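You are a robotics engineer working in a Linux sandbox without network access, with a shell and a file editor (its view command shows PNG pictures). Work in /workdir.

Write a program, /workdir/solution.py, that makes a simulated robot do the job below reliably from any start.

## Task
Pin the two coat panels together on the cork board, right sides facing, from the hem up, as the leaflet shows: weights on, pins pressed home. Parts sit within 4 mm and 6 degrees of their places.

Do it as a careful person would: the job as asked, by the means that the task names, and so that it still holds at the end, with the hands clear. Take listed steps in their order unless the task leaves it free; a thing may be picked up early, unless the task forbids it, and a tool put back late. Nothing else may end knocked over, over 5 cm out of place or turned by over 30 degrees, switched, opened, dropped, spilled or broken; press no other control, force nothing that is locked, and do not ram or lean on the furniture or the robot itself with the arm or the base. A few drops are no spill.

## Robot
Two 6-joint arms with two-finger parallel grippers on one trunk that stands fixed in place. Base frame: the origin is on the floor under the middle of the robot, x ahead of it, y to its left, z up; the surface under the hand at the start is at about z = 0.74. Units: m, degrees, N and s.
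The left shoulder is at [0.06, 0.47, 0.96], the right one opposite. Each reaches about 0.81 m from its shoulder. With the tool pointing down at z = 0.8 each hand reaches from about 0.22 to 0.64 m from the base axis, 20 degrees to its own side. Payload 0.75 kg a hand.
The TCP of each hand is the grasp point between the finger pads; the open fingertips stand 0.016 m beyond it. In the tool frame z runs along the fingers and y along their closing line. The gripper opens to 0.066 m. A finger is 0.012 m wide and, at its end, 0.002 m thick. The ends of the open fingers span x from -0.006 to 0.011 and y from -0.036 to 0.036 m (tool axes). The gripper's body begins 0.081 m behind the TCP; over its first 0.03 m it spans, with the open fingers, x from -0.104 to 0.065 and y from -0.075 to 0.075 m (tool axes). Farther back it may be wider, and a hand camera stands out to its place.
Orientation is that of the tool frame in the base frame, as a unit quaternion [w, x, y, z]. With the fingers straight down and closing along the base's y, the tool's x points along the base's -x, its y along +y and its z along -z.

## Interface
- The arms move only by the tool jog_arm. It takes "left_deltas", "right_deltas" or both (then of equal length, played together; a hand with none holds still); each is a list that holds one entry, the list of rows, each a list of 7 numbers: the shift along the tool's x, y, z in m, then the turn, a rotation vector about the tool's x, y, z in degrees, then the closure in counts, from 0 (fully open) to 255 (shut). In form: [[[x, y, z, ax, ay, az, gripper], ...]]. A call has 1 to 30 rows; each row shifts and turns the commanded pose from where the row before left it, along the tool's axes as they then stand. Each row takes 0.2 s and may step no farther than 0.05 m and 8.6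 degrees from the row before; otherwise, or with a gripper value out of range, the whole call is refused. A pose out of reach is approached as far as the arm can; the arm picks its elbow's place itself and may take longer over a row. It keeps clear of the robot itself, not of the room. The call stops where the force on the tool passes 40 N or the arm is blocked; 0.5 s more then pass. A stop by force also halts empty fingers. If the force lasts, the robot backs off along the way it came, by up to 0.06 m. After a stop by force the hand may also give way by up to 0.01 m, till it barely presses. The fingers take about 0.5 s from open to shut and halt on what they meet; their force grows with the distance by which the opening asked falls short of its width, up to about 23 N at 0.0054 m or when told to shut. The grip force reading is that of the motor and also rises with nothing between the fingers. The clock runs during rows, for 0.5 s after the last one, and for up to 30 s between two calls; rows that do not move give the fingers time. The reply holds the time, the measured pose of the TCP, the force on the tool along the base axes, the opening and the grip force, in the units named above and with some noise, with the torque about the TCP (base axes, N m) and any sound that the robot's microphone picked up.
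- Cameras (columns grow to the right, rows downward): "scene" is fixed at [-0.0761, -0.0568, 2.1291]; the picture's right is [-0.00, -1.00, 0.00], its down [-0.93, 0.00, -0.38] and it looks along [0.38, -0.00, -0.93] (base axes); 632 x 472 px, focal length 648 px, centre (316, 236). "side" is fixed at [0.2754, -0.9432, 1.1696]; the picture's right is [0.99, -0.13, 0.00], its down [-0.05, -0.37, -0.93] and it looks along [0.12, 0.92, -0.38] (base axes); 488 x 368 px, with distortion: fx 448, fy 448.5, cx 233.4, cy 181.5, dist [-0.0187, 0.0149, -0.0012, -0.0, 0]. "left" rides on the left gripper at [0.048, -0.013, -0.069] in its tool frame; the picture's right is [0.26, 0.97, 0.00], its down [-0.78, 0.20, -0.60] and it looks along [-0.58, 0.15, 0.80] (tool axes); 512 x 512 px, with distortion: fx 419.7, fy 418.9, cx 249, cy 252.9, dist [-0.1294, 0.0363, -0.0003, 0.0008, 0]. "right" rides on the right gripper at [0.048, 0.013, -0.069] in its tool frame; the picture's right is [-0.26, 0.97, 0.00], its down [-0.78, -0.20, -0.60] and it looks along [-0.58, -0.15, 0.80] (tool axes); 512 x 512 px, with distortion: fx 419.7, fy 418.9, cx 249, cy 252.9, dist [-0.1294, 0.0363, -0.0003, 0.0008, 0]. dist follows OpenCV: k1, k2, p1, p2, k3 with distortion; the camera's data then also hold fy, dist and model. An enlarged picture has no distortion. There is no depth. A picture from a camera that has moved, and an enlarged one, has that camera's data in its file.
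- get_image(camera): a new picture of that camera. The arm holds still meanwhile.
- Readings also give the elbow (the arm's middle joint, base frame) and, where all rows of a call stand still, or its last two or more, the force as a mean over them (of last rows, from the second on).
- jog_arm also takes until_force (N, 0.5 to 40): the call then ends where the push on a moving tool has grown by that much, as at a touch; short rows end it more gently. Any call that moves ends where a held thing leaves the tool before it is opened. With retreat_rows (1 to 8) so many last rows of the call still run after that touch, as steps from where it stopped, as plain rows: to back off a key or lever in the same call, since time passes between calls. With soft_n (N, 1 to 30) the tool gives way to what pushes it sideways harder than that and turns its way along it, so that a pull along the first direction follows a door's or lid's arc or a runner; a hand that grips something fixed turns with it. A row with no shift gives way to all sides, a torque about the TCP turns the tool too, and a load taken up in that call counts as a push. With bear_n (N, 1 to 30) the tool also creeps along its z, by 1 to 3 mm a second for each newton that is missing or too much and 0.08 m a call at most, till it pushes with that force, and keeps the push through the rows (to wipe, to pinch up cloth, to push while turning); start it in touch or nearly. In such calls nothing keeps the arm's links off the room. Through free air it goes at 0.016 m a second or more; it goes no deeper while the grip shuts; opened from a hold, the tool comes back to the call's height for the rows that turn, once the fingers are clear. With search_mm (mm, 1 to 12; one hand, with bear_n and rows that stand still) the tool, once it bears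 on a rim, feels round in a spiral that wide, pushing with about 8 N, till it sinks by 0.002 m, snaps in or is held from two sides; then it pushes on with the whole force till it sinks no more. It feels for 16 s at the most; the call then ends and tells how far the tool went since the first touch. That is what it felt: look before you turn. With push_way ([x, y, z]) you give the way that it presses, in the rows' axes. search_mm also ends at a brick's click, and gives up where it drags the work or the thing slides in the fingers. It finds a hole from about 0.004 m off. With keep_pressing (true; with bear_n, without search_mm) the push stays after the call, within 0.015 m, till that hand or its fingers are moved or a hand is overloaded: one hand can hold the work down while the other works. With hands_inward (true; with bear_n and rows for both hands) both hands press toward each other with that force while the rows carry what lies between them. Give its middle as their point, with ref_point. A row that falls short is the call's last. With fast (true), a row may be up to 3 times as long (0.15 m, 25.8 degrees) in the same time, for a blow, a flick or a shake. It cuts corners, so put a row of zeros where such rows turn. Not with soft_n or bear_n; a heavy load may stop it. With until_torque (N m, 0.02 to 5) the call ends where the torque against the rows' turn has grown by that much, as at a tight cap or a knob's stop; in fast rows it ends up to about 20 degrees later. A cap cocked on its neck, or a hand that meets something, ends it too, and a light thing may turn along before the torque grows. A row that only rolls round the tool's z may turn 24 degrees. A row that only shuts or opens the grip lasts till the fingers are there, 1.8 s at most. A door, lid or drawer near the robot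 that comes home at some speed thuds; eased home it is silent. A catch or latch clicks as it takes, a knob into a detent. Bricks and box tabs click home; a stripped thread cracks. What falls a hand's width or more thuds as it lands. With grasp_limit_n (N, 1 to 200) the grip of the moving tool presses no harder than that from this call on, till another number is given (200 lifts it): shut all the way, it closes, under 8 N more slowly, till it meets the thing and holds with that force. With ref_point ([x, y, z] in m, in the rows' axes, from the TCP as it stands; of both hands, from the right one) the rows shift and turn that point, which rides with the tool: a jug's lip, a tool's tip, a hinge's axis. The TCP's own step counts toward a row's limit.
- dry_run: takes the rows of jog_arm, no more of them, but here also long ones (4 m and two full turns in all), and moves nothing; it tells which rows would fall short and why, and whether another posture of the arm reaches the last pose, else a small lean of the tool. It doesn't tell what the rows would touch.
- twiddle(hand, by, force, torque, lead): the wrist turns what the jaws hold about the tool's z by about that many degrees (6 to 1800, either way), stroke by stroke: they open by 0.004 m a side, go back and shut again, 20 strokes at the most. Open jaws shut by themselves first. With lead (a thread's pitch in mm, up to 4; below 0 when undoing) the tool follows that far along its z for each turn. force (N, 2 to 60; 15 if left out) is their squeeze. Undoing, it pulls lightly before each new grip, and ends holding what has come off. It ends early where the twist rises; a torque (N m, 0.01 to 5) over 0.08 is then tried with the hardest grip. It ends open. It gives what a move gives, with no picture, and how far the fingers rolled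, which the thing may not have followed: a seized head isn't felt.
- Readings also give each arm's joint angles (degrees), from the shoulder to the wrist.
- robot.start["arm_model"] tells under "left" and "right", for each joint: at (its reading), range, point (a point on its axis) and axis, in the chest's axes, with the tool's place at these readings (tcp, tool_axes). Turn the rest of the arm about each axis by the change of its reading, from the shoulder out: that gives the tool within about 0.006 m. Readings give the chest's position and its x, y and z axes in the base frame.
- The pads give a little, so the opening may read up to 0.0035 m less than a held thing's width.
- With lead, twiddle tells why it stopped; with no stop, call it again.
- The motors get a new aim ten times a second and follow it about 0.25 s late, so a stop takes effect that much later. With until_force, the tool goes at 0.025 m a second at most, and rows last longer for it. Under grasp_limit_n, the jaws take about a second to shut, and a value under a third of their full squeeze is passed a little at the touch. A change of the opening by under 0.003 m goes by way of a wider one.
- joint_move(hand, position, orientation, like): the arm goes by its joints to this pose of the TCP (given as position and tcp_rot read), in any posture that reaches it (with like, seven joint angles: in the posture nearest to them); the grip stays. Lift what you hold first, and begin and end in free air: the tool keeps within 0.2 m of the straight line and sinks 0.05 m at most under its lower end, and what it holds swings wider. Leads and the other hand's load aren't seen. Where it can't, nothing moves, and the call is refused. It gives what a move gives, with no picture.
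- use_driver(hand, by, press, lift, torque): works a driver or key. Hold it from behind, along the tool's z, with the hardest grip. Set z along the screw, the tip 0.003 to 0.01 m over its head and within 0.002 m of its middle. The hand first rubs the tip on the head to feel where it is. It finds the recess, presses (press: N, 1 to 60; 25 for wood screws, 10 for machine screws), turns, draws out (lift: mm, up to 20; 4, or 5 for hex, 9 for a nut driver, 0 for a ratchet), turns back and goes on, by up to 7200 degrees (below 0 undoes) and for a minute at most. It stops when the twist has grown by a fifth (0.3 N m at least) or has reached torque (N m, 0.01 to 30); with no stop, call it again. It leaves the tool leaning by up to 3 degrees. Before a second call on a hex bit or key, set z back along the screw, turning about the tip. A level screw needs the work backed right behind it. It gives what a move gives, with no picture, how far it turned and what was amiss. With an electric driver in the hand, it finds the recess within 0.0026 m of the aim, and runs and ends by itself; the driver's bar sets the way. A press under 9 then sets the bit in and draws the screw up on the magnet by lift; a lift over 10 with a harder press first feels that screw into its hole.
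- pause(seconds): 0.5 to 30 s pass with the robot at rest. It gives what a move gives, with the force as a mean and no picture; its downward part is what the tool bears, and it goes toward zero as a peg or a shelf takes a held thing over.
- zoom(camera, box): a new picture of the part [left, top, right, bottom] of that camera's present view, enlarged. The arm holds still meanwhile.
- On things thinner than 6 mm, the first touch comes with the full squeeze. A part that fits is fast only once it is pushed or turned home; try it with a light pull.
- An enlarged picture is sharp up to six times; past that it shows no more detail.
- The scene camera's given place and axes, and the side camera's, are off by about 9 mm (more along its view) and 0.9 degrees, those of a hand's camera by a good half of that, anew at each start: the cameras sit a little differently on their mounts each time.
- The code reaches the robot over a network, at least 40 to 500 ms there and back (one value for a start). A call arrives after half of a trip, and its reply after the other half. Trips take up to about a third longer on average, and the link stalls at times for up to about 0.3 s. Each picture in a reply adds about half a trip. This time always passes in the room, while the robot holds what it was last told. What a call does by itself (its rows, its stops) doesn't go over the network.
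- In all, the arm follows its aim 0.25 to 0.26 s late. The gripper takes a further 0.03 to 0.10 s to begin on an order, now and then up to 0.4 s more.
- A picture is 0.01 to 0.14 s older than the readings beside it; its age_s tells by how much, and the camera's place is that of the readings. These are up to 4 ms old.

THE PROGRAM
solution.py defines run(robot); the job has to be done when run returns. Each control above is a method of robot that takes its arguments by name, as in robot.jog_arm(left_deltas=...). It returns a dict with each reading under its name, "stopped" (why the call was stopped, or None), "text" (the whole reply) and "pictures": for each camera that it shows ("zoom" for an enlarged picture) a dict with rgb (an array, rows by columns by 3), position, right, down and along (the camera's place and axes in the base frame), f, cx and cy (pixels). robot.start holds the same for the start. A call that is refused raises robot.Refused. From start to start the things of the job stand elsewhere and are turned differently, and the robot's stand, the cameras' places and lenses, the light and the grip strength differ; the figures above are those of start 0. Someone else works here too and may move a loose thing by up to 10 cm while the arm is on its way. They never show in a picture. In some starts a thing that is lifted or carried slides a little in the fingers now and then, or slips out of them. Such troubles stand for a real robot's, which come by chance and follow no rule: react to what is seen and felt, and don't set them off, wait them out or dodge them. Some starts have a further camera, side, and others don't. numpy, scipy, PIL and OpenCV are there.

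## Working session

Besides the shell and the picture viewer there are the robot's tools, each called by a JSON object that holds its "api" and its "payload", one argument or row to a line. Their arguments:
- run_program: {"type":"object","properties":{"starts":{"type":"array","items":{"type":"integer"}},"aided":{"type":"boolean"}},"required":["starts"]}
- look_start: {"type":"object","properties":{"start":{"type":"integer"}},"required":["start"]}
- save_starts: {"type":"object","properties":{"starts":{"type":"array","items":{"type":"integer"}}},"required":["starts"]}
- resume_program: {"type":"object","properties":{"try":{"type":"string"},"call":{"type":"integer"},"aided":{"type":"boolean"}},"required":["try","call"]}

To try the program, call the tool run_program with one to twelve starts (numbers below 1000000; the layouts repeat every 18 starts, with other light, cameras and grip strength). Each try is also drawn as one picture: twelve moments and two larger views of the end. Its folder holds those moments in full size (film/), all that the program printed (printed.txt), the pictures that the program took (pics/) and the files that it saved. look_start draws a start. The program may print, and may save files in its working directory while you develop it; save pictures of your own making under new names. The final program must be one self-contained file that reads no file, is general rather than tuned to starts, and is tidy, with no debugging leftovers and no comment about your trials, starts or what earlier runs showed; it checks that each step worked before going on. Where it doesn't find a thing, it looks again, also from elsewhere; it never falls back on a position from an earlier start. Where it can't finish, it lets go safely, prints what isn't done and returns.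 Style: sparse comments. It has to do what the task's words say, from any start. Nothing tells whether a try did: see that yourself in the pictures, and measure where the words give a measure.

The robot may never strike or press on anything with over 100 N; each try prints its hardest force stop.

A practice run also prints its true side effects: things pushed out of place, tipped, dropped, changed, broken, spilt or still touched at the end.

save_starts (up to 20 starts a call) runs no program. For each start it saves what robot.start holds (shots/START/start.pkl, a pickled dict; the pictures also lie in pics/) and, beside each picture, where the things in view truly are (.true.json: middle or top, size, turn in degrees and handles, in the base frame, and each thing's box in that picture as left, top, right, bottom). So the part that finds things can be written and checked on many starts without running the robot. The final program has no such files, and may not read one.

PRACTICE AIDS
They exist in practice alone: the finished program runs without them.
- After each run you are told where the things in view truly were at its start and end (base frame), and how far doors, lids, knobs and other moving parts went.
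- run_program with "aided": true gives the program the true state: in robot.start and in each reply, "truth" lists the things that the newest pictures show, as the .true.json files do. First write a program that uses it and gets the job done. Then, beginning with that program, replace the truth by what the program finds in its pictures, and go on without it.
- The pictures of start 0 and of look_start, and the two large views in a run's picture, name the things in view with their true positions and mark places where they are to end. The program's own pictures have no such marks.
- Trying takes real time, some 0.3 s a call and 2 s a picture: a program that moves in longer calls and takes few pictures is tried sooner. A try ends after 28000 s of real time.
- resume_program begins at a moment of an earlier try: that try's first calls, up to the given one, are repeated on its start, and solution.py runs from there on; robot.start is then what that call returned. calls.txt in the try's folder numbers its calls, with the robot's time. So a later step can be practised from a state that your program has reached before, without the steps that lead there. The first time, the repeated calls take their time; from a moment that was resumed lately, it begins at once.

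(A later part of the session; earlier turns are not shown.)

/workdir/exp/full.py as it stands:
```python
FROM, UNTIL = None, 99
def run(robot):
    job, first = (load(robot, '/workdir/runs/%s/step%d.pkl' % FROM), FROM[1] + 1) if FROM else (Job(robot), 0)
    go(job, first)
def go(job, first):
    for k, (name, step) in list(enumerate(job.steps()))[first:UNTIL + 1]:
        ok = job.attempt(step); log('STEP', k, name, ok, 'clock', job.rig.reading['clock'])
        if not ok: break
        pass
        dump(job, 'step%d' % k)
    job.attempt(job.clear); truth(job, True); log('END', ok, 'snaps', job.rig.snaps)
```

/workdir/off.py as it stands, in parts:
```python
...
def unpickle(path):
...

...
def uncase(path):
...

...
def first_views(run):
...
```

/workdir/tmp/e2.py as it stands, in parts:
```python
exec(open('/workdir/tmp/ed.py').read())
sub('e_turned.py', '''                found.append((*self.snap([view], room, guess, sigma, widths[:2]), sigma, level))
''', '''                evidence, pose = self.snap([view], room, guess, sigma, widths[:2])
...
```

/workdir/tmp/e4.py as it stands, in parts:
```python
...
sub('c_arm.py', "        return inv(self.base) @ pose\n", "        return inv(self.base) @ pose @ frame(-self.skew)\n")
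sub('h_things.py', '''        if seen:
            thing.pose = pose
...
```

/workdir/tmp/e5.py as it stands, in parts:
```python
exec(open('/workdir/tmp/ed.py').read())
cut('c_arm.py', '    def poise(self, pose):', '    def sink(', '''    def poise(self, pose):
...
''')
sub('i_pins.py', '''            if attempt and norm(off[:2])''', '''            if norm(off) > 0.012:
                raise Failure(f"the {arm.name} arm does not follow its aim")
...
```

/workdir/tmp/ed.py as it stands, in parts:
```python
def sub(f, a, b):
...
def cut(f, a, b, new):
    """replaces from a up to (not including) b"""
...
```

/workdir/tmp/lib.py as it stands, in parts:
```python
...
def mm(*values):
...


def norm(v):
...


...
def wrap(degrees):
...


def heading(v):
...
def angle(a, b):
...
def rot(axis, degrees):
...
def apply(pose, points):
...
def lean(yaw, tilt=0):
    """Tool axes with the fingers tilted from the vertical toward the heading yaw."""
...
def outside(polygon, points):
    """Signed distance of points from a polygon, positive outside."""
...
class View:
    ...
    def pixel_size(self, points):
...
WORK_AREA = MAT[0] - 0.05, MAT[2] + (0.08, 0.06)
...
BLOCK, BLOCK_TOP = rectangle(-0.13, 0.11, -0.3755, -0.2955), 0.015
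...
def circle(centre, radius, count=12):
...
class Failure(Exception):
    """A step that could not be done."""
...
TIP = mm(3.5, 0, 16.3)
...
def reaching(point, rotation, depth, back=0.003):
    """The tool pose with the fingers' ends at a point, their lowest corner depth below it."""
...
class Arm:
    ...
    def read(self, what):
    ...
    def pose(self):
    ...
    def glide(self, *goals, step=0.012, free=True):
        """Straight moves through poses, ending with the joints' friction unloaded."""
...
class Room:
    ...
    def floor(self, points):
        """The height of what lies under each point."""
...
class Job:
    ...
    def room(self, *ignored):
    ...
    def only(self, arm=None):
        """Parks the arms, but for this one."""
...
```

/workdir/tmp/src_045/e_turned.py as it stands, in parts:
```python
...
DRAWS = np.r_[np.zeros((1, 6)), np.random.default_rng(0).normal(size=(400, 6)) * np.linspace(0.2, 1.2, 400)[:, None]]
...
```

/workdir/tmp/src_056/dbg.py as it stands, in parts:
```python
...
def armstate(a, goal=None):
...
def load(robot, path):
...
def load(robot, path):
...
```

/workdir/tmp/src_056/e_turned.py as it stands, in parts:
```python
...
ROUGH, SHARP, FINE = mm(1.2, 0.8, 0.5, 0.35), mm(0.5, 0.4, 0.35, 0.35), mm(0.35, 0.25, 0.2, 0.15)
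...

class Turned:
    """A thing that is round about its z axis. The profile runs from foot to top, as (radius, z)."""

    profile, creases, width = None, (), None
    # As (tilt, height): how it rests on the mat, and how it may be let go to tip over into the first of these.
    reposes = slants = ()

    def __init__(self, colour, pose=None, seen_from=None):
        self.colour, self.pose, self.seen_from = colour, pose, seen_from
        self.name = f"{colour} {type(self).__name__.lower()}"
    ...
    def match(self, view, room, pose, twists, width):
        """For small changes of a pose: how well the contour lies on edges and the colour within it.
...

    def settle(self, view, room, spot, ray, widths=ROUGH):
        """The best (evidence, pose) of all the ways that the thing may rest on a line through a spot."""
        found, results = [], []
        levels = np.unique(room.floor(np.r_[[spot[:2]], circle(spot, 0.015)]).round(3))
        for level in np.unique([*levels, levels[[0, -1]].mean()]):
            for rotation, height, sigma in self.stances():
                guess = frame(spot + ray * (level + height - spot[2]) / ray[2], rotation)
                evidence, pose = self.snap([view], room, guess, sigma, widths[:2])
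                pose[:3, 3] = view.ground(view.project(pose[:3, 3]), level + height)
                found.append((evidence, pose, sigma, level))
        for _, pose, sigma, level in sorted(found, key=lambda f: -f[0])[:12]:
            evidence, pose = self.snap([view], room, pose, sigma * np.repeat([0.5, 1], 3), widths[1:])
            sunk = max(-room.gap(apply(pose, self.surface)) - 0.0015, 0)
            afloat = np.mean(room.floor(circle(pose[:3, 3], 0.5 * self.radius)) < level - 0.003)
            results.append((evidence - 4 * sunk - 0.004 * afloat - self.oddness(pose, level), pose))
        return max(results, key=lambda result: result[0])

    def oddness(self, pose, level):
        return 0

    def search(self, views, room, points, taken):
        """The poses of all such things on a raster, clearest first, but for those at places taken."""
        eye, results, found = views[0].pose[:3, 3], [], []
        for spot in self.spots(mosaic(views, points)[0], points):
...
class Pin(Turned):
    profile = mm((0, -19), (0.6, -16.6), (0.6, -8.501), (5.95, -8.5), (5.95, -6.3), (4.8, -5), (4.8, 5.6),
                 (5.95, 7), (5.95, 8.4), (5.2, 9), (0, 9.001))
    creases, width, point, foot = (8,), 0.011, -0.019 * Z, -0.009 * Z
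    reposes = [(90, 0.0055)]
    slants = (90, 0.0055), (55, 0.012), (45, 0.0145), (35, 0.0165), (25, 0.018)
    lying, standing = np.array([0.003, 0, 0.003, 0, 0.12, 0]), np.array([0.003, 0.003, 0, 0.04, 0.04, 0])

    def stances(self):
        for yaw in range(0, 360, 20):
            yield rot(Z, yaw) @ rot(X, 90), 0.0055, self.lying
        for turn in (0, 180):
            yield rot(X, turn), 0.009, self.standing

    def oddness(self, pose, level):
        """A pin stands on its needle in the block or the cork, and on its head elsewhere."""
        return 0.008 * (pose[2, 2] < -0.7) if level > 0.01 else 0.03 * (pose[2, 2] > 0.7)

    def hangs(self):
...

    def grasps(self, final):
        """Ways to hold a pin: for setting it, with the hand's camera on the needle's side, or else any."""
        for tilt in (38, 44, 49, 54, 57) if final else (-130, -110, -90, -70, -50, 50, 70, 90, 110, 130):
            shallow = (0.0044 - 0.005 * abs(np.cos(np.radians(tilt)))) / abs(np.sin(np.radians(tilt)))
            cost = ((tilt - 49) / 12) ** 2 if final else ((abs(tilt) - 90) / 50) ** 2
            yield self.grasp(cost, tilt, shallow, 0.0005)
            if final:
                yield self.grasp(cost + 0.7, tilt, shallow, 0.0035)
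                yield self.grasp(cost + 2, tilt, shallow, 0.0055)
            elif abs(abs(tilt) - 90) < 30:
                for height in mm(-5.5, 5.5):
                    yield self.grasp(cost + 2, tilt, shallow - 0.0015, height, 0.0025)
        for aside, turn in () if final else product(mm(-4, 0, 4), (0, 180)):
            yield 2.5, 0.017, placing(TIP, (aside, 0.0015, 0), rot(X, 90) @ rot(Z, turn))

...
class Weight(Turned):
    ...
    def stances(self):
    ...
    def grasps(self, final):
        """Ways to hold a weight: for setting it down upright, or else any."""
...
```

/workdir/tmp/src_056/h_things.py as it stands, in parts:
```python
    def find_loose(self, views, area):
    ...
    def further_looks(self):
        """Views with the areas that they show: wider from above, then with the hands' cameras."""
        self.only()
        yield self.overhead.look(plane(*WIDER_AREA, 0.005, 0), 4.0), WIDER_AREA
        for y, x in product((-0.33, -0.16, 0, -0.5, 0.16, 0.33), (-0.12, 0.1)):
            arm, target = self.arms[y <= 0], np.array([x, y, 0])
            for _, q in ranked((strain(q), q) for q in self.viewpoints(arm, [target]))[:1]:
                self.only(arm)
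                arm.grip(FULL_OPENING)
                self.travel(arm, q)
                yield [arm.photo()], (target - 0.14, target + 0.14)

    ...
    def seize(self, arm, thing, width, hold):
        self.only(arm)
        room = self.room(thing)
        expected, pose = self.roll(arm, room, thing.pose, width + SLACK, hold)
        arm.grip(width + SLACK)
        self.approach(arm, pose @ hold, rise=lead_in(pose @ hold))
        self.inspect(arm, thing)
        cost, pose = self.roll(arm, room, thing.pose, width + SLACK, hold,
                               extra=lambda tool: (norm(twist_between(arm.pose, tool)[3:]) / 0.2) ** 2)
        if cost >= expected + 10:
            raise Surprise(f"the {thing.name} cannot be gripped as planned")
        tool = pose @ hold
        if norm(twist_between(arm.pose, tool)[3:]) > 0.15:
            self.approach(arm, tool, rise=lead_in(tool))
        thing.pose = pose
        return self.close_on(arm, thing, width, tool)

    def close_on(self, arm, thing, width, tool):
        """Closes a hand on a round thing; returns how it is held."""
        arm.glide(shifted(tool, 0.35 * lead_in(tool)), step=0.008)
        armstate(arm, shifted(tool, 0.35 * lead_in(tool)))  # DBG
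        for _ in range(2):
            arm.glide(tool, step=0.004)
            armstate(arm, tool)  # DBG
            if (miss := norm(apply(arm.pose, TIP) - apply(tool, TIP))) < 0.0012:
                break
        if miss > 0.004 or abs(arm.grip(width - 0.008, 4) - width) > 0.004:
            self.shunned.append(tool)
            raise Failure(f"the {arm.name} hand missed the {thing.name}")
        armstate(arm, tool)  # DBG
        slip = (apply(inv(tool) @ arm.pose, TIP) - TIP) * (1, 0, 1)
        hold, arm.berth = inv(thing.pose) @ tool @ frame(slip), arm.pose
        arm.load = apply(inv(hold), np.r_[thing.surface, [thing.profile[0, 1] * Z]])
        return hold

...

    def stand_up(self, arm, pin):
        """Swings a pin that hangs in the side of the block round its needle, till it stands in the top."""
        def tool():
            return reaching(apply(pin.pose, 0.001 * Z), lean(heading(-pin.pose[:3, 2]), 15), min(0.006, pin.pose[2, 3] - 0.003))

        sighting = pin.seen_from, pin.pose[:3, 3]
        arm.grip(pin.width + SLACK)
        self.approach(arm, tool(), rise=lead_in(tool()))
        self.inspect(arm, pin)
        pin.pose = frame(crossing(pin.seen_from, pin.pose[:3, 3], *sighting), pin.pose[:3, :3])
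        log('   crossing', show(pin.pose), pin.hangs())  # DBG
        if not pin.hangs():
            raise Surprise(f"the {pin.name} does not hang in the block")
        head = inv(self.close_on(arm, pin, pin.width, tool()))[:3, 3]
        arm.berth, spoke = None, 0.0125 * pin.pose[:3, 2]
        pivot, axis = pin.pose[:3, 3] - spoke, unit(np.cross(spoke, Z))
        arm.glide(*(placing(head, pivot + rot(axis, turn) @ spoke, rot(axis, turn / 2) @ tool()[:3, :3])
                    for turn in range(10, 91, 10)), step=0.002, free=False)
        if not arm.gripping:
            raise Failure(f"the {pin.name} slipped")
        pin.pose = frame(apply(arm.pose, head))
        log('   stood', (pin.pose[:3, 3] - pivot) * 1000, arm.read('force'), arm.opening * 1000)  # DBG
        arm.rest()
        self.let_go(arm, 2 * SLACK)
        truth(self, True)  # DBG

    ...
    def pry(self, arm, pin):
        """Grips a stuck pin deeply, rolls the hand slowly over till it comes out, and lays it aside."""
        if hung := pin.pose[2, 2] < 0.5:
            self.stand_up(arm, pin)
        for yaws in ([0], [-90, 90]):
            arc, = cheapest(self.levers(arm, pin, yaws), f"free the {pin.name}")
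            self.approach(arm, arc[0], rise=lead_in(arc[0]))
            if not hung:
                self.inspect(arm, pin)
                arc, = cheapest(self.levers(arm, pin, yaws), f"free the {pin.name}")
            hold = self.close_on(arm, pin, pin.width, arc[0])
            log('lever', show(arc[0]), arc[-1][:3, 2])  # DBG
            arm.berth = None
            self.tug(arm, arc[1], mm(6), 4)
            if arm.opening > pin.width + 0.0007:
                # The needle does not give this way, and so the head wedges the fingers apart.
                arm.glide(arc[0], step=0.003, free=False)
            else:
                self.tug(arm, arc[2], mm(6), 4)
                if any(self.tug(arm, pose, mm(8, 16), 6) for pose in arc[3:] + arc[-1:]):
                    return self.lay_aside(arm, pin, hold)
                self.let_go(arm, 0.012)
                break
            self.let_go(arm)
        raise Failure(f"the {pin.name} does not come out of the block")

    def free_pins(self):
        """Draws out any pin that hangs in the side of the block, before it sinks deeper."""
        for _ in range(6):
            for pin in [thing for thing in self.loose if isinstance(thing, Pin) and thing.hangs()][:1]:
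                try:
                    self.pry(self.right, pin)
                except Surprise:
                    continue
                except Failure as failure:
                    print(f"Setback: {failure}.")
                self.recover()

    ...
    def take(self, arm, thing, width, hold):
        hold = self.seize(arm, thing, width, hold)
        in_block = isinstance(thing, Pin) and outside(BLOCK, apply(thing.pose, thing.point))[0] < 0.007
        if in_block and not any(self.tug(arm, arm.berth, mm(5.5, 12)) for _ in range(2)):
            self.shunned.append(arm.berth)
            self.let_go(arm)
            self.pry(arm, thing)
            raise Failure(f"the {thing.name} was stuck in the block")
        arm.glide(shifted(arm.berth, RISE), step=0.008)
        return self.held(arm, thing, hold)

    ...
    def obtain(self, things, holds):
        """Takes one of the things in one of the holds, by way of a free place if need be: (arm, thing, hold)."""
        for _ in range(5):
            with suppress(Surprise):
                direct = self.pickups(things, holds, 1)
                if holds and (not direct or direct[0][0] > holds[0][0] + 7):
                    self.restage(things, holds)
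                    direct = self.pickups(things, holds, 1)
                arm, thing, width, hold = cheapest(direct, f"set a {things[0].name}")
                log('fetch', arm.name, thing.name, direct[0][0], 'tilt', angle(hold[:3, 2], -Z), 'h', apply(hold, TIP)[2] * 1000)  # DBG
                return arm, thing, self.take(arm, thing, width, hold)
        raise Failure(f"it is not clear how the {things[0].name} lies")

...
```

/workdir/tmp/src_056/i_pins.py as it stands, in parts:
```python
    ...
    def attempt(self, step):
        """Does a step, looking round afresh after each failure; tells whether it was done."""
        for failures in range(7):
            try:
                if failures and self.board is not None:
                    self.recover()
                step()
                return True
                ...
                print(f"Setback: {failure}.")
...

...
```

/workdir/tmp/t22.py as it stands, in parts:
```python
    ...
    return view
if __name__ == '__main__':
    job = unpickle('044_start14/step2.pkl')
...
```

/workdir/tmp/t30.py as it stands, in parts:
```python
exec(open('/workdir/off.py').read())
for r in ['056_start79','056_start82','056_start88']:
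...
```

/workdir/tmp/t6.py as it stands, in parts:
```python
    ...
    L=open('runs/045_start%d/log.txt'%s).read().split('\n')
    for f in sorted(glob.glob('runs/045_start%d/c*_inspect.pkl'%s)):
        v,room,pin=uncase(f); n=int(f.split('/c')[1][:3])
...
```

```bash
cd /workdir && cat > tmp/e10.py <<'E'
exec(open('/workdir/tmp/ed.py').read())
sub('e_turned.py','''    def settle(self, view, room, spot, ray, widths=ROUGH):
        """The best (evidence, pose) of all the ways that the thing may rest on a line through a spot."""
        found, results = [], []''','''    def settle(self, view, room, spot, ray, widths=ROUGH, stances=None):
        """The best (evidence, pose) of all the ways that the thing may rest on a line through a spot."""
        found, results = [], []''')
sub('e_turned.py','''            for rotation, height, sigma in self.stances():''','''            for rotation, height, sigma in stances or self.stances():''')
E
python3 tmp/e10.py; cat > tmp/t32.py <<'E'
exec(open('/workdir/off.py').read())
import time
log=lambda *a:0
LE=[(rot(Z,yaw)@rot(X,tilt),0.01,np.array([.003,.003*np.cos(np.radians(tilt)),.003*np.sin(np.radians(tilt)),.13,.13,0])) for tilt,step in ((22,60),(44,30),(66,24)) for yaw in range(0,360,step)]
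def fitq(t,v,room,pose):
    f,c,n=t.match(v,room,pose,DRAWS*np.repeat([0.0004,0],3),0.00035); return round(float(f.max()),2)
if __name__=='__main__':
  for f in sorted(glob.glob(sys.argv[1])):
    (v,),room,t=uncase(f)
    if not isinstance(t,Pin): continue
    spot=t.pose[:3,3]; ray=spot-np.array([-0.55,-0.05,1.38])
    if room.floor(circle(spot,.015)).max()<.01: continue
    t0=time.time()
    a=max((t.settle(v,room,spot,ray,w) for w in (ROUGH,SHARP)),key=lambda r:r[0]); b=max((t.settle(v,room,spot,ray,w,LE) for w in (ROUGH,SHARP)),key=lambda r:r[0])
    print(f.split('start')[1].replace('_inspect.pkl',''),'%.0f'%(a[0]*1000),fitq(t,v,room,a[1]),'%.0f'%angle(a[1][:3,2],Z),'|','%.0f'%(b[0]*1000),fitq(t,v,room,b[1]),'%.0f'%angle(b[1][:3,2],Z),'%.0f'%heading(b[1][:3,2]),(b[1][:3,3]*1000).round(),'%.1fs'%(time.time()-t0))
E
python3 tmp/t32.py 'runs/056_start82/c*inspect.pkl'
```

```text
82/c054 43 0.75 90 | 30 0.61 91 90 [ -55. -285.   17.] 6.1s
82/c074 -8 0.27 90 | 29 0.7 54 90 [ -55. -286.   25.] 6.0s
82/c088 -11 0.24 90 | 30 0.69 54 89 [ -55. -286.   25.] 6.0s
82/c102 -9 0.27 90 | 30 0.69 54 90 [ -55. -287.   24.] 6.1s
82/c116 -9 0.29 90 | 28 0.69 54 89 [ -54. -286.   25.] 6.0s
82/c130 -8 0.27 90 | 28 0.7 54 90 [ -55. -286.   24.] 5.8s
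82/c286 48 0.78 0 | 43 0.75 1 -98 [ -11. -312.   25.] 2.8s
82/c317 36 0.66 3 | 33 0.65 3 173 [  39. -312.   25.] 2.9s
82/c431 45 0.69 90 | 36 0.62 79 164 [ 105. -282.   10.] 6.1s
82/c564 12 0.46 177 | 43 0.75 61 89 [ -57. -288.   17.] 6.0s
82/c567 -5 0.36 90 | 7 0.47 50 97 [ -60. -291.   18.] 6.3s
82/c582 10 0.47 90 | 43 0.75 61 90 [ -58. -288.   18.] 8.8s
82/c594 5 0.39 90 | 43 0.74 68 90 [ -59. -289.   18.] 8.0s
82/c615 -2 0.3 90 | 36 0.69 24 95 [ -59. -293.   25.] 6.8s
82/c630 3 0.38 90 | 38 0.69 24 90 [ -59. -294.   25.] 6.0s
82/c632 15 0.71 8 | 32 0.77 26 92 [ -58. -294.   25.] 5.5s
82/c637 0 0.34 90 | 46 0.78 23 94 [ -58. -293.   25.] 5.6s
82/c652 -2 0.32 90 | 32 0.66 26 89 [ -58. -294.   25.] 5.7s
82/c667 10 0.5 6 | 39 0.76 25 91 [ -59. -293.   25.] 6.0s
82/c670 13 0.53 90 | 38 0.78 25 90 [ -59. -293.   25.] 5.7s
82/c676 8 0.5 12 | 34 0.72 24 89 [ -58. -293.   25.] 5.8s
82/c682 -0 0.35 90 | 48 0.78 26 92 [ -59. -293.   25.] 6.5s
82/c697 24 0.82 17 | 36 0.8 25 91 [ -59. -294.   25.] 6.4s
82/c701 17 0.58 4 | 32 0.7 24 90 [ -58. -293.   25.] 5.7s
82/c706 18 0.64 11 | 38 0.88 24 86 [ -59. -294.   25.] 6.3s
82/c711 17 0.57 3 | 31 0.68 4 -131 [ -59. -297.   25.] 6.7s
82/c716 16 0.63 11 | 35 0.84 24 93 [ -59. -293.   25.] 7.2s
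```

```bash
cd /workdir && cat > tmp/e11.py <<'E'
exec(open('/workdir/tmp/ed.py').read())
sub('e_turned.py','''    def oddness(self, pose, level):
        return 0
''','''    def oddness(self, pose, level):
        return 0

    def hangs(self):
        return False
''')
sub('e_turned.py','''np.array([0.003, 0.003, 0, 0.04, 0.04, 0])

    def stances''','''np.array([0.003, 0.003, 0, 0.04, 0.04, 0])
    leanings = [(rot(Z, yaw) @ rot(X, tilt), 0.01, np.r_[0.003 * abs(X + rot(X, tilt)[1]), 0.13, 0.13, 0])
                for tilt, step in ((22, 60), (44, 30), (66, 24)) for yaw in range(0, 360, step)]

    def stances''')
cut('e_turned.py','''    def oddness(self, pose, level):
        """A pin''','''    def grasps(self, final):
        """Ways to hold a pin''','''    def settle(self, view, room, spot, ray, widths=ROUGH):
        """With its needle in the block or the board, a pin may also lean."""
        best = super().settle(view, room, spot, ray, widths)
        if room.floor(circle(spot, 0.015)).max() > 0.01:
            evidence, pose = super().settle(view, room, spot, ray, widths, self.leanings)
            if evidence > best[0] + 0.005 and leaning(pose):
                return evidence - 0.005, pose
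        return best

    def oddness(self, pose, level):
        """A pin stands on its needle in the block or the cork, and on its head elsewhere."""
        return 0.008 * (pose[2, 2] < -0.7) if level > 0.01 else 0.03 * (pose[2, 2] > 0.7)

    def hangs(self):
        """Whether the pin seems to hang by its needle in the block, level or aslant."""
        head, point = outside(BLOCK, apply(self.pose, [0 * Z, self.point]))
        return point < 0 if leaning(self.pose) else head > 0.003 and point < -0.003

''')
sub('e_turned.py','''class Turned:
''','''def leaning(pose):
    return 13 < angle(pose[:3, 2], Z) < 78


class Turned:
''')
sub('h_things.py','''        if cost >= expected + 10:''','''        if cost >= expected + 10 or thing.hangs():''')
sub('h_things.py','''        for _ in range(2):
            arm.glide(tool, step=0.004)
            armstate(arm, tool)  # DBG
            if (miss := norm(apply(arm.pose, TIP) - apply(tool, TIP))) < 0.0012:''','''        for tolerance in mm(1.2, 2.2, 2.5, 3):
            arm.glide(tool, step=0.004)
            armstate(arm, tool)  # DBG
            if (miss := norm(apply(arm.pose, TIP) - apply(tool, TIP))) < tolerance:''')
cut('h_things.py','''    def stand_up(self''','''        sighting = pin.seen_from''','''    def stand_up(self, arm, pin):
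        """Swings a pin that hangs in the block round its needle, till it stands in the top."""
        def tool():
            yaw, depth = heading(-pin.pose[:3, 2]), min(0.006, pin.pose[2, 3] - 0.003)
            rotation = lean(yaw, 15) if abs(wrap(yaw)) < 110 else lean(yaw + 180, -15)
            return reaching(apply(pin.pose, 0.001 * Z), rotation, depth)

''')
sub('h_things.py','''                    for turn in range(10, 91, 10)), step''','''                    for turn in np.arange(angle(spoke, Z), 1, -10)[::-1]), step''')
sub('h_things.py','''        if hung := pin.pose[2, 2] < 0.5:
''','''        self.only(arm)
        if hung := pin.hangs():
''')
sub('h_things.py','''any pin that hangs in the side of the block''','''any pin that hangs in the block''')
sub('h_things.py','''        in_block = isinstance(thing, Pin) and outside(BLOCK, apply(thing.pose, thing.point))[0] < 0.007
''','''        in_block = isinstance(thing, Pin) and thing.pose[2, 2] > 0.2 and outside(BLOCK, thing.pose[:3, 3])[0] < 0.01
''')
sub('h_things.py','''            with suppress(Surprise):
                direct''','''            with suppress(Surprise):
                for thing in things:
                    if thing.hangs():
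                        self.pry(self.right, thing)
                        raise Failure(f"the {thing.name} hung in the block")
                direct''')
sub('i_pins.py','for failures in range(7):','for failures in range(9):')
E
python3 tmp/e11.py && ./build.sh exp/full.py && python3 - <<'E'
import json,glob
for f in sorted(glob.glob('/workdir/shots/*/pics/*scene.true.json'),key=lambda f:int(f.split('/')[3])%18):
    T=json.load(open(f)); T=T if isinstance(T,list) else T.get('things',T)
    o=[(t['tilt'],t['centre'][2]) for t in T if 'pin' in t['name'] and 'pinning' not in t['name'] and (t.get('tilt',0) not in (0,90,89,91,180))]
    if o: print(f.split('/')[3],int(f.split('/')[3])%18,o)
E
cat > tmp/t33.py <<'E'
exec(open('/workdir/off.py').read())
import time
_log=log; log=lambda *a:_log(*a) if a[0]=='loose' else 0
for r in sys.argv[1:]:
    job=unpickle(r+'/step0.pkl'); old=list(job.loose); views=first_views(r); job.loose=[]; t=time.time(); job.find_loose(views,WORK_AREA)
    print(r,len(old),len(job.loose),[(round(angle(t.pose[:3,2],Z)),t.hangs()) for t in job.loose if leaning(t.pose) or t.hangs()],round(time.time()-t))
E
(timeout 200 python3 tmp/t33.py 056_start82 056_start79 050_start68 > tmp/a.txt 2>&1 &  timeout 200 python3 tmp/t33.py 056_start88 050_start59 050_start71 > tmp/b.txt 2>&1; wait); cat tmp/a.txt tmp/b.txt
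```

```text
217 1 [(10, 0.768), (6, 0.769)]
19 1 [(10, 0.768), (6, 0.769)]
37 1 [(10, 0.768), (6, 0.769)]
1 1 [(10, 0.768), (6, 0.769)]
219 3 [(4, 0.768)]
3 3 [(4, 0.768)]
201 3 [(4, 0.768)]
212 14 [(3, 0.768)]
14 14 [(3, 0.768)]
17 17 [(6, 0.768)]
215 17 [(6, 0.768)]
loose b[-39 417  14]^ b[ 85 323  14]^ r[ -10 -312   24]^ r[ 108 -282    6] r[-122 -270    5] w[ -81 -434    6] w[  27 -433    5] w[-170 -346    5] w[  41 -312   24]^ w[ -54 -285    5] w[   2 -454    0]^
056_start82 11 11 [(90, np.True_)] 26
loose b[119 353  14]^ b[-46 412  14]^ r[-141 -261    5] r[ 132 -320    5] r[ -10 -312   24]^ w[ -53 -402    5] w[  70 -399    5] w[ -80 -271    6] w[-175 -347    5] w[  22 -435    5] w[  39 -314   25]^
056_start79 11 11 [(16, np.True_)] 26
loose b[ 19 397  14]^ b[-52 398  14]^ r[  80 -280    6] r[ -17 -265    6] r[-152 -340    6] w[ 133 -400    6] w[  -8 -405    6] w[ -80 -431    5] w[  37 -293   24]^ w[ -60 -313   24]^ w[  27 -388    5]
050_start68 11 11 [] 27
loose b[-149  370   14]^ b[ 45 401  14]^ r[ 126 -337    5] r[-147 -253    5] r[ -10 -312   24]^ w[-149 -426    5] w[ -79 -403    6] w[ -59 -313   24]^ w[  20 -308   24]^ w[  22 -384    6] w[  58 -464   -3]
056_start88 11 11 [] 28
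loose b[ 83 454  11]^ b[-89 327  14]^ r[ 126 -253    5] r[ -73 -255    6] r[ -10 -313   24]^ w[ 116 -421    5] w[ -52 -285    6] w[ -56 -400    5] w[  48 -420    5] w[-127 -391    6] w[  95 -298   24]^ w[-52 246  14]
050_start59 12 12 [(22, False)] 30
loose b[ 78 326  14]^ b[-59 451  10]^ r[-141 -304    6] r[ -14 -332   24]^ r[ 150 -281    5] w[ -64 -284    5] w[   5 -428    6] w[ 123 -427    5] w[  54 -414    6] w[ -81 -406    5] w[  39 -316   25]^
050_start71 11 11 [(26, False), (28, np.True_)] 38
```

```bash
cd /workdir && cat > tmp/e12.py <<'E'
exec(open('/workdir/tmp/ed.py').read())
sub('e_turned.py','''            if evidence > best[0] + 0.005 and leaning(pose):''','''            if evidence > best[0] + 0.003 + 20 * view.pixel_size(spot) and leaning(pose):''')
E
python3 tmp/e12.py && ./build.sh exp/full.py && rm -rf tmp/src_058 && cp -r src tmp/src_058 && sed -i 's/t.settle(v,room,spot,ray,w)/Turned.settle(t,v,room,spot,ray,w)/; s/t.settle(v,room,spot,ray,w,LE)/Turned.settle(t,v,room,spot,ray,w,LE)/' tmp/t32.py && (nohup nice python3 tmp/t32.py 'runs/050_start*/c*inspect.pkl' > tmp/lean.txt 2>&1 &)
```

```text
(no output)
```

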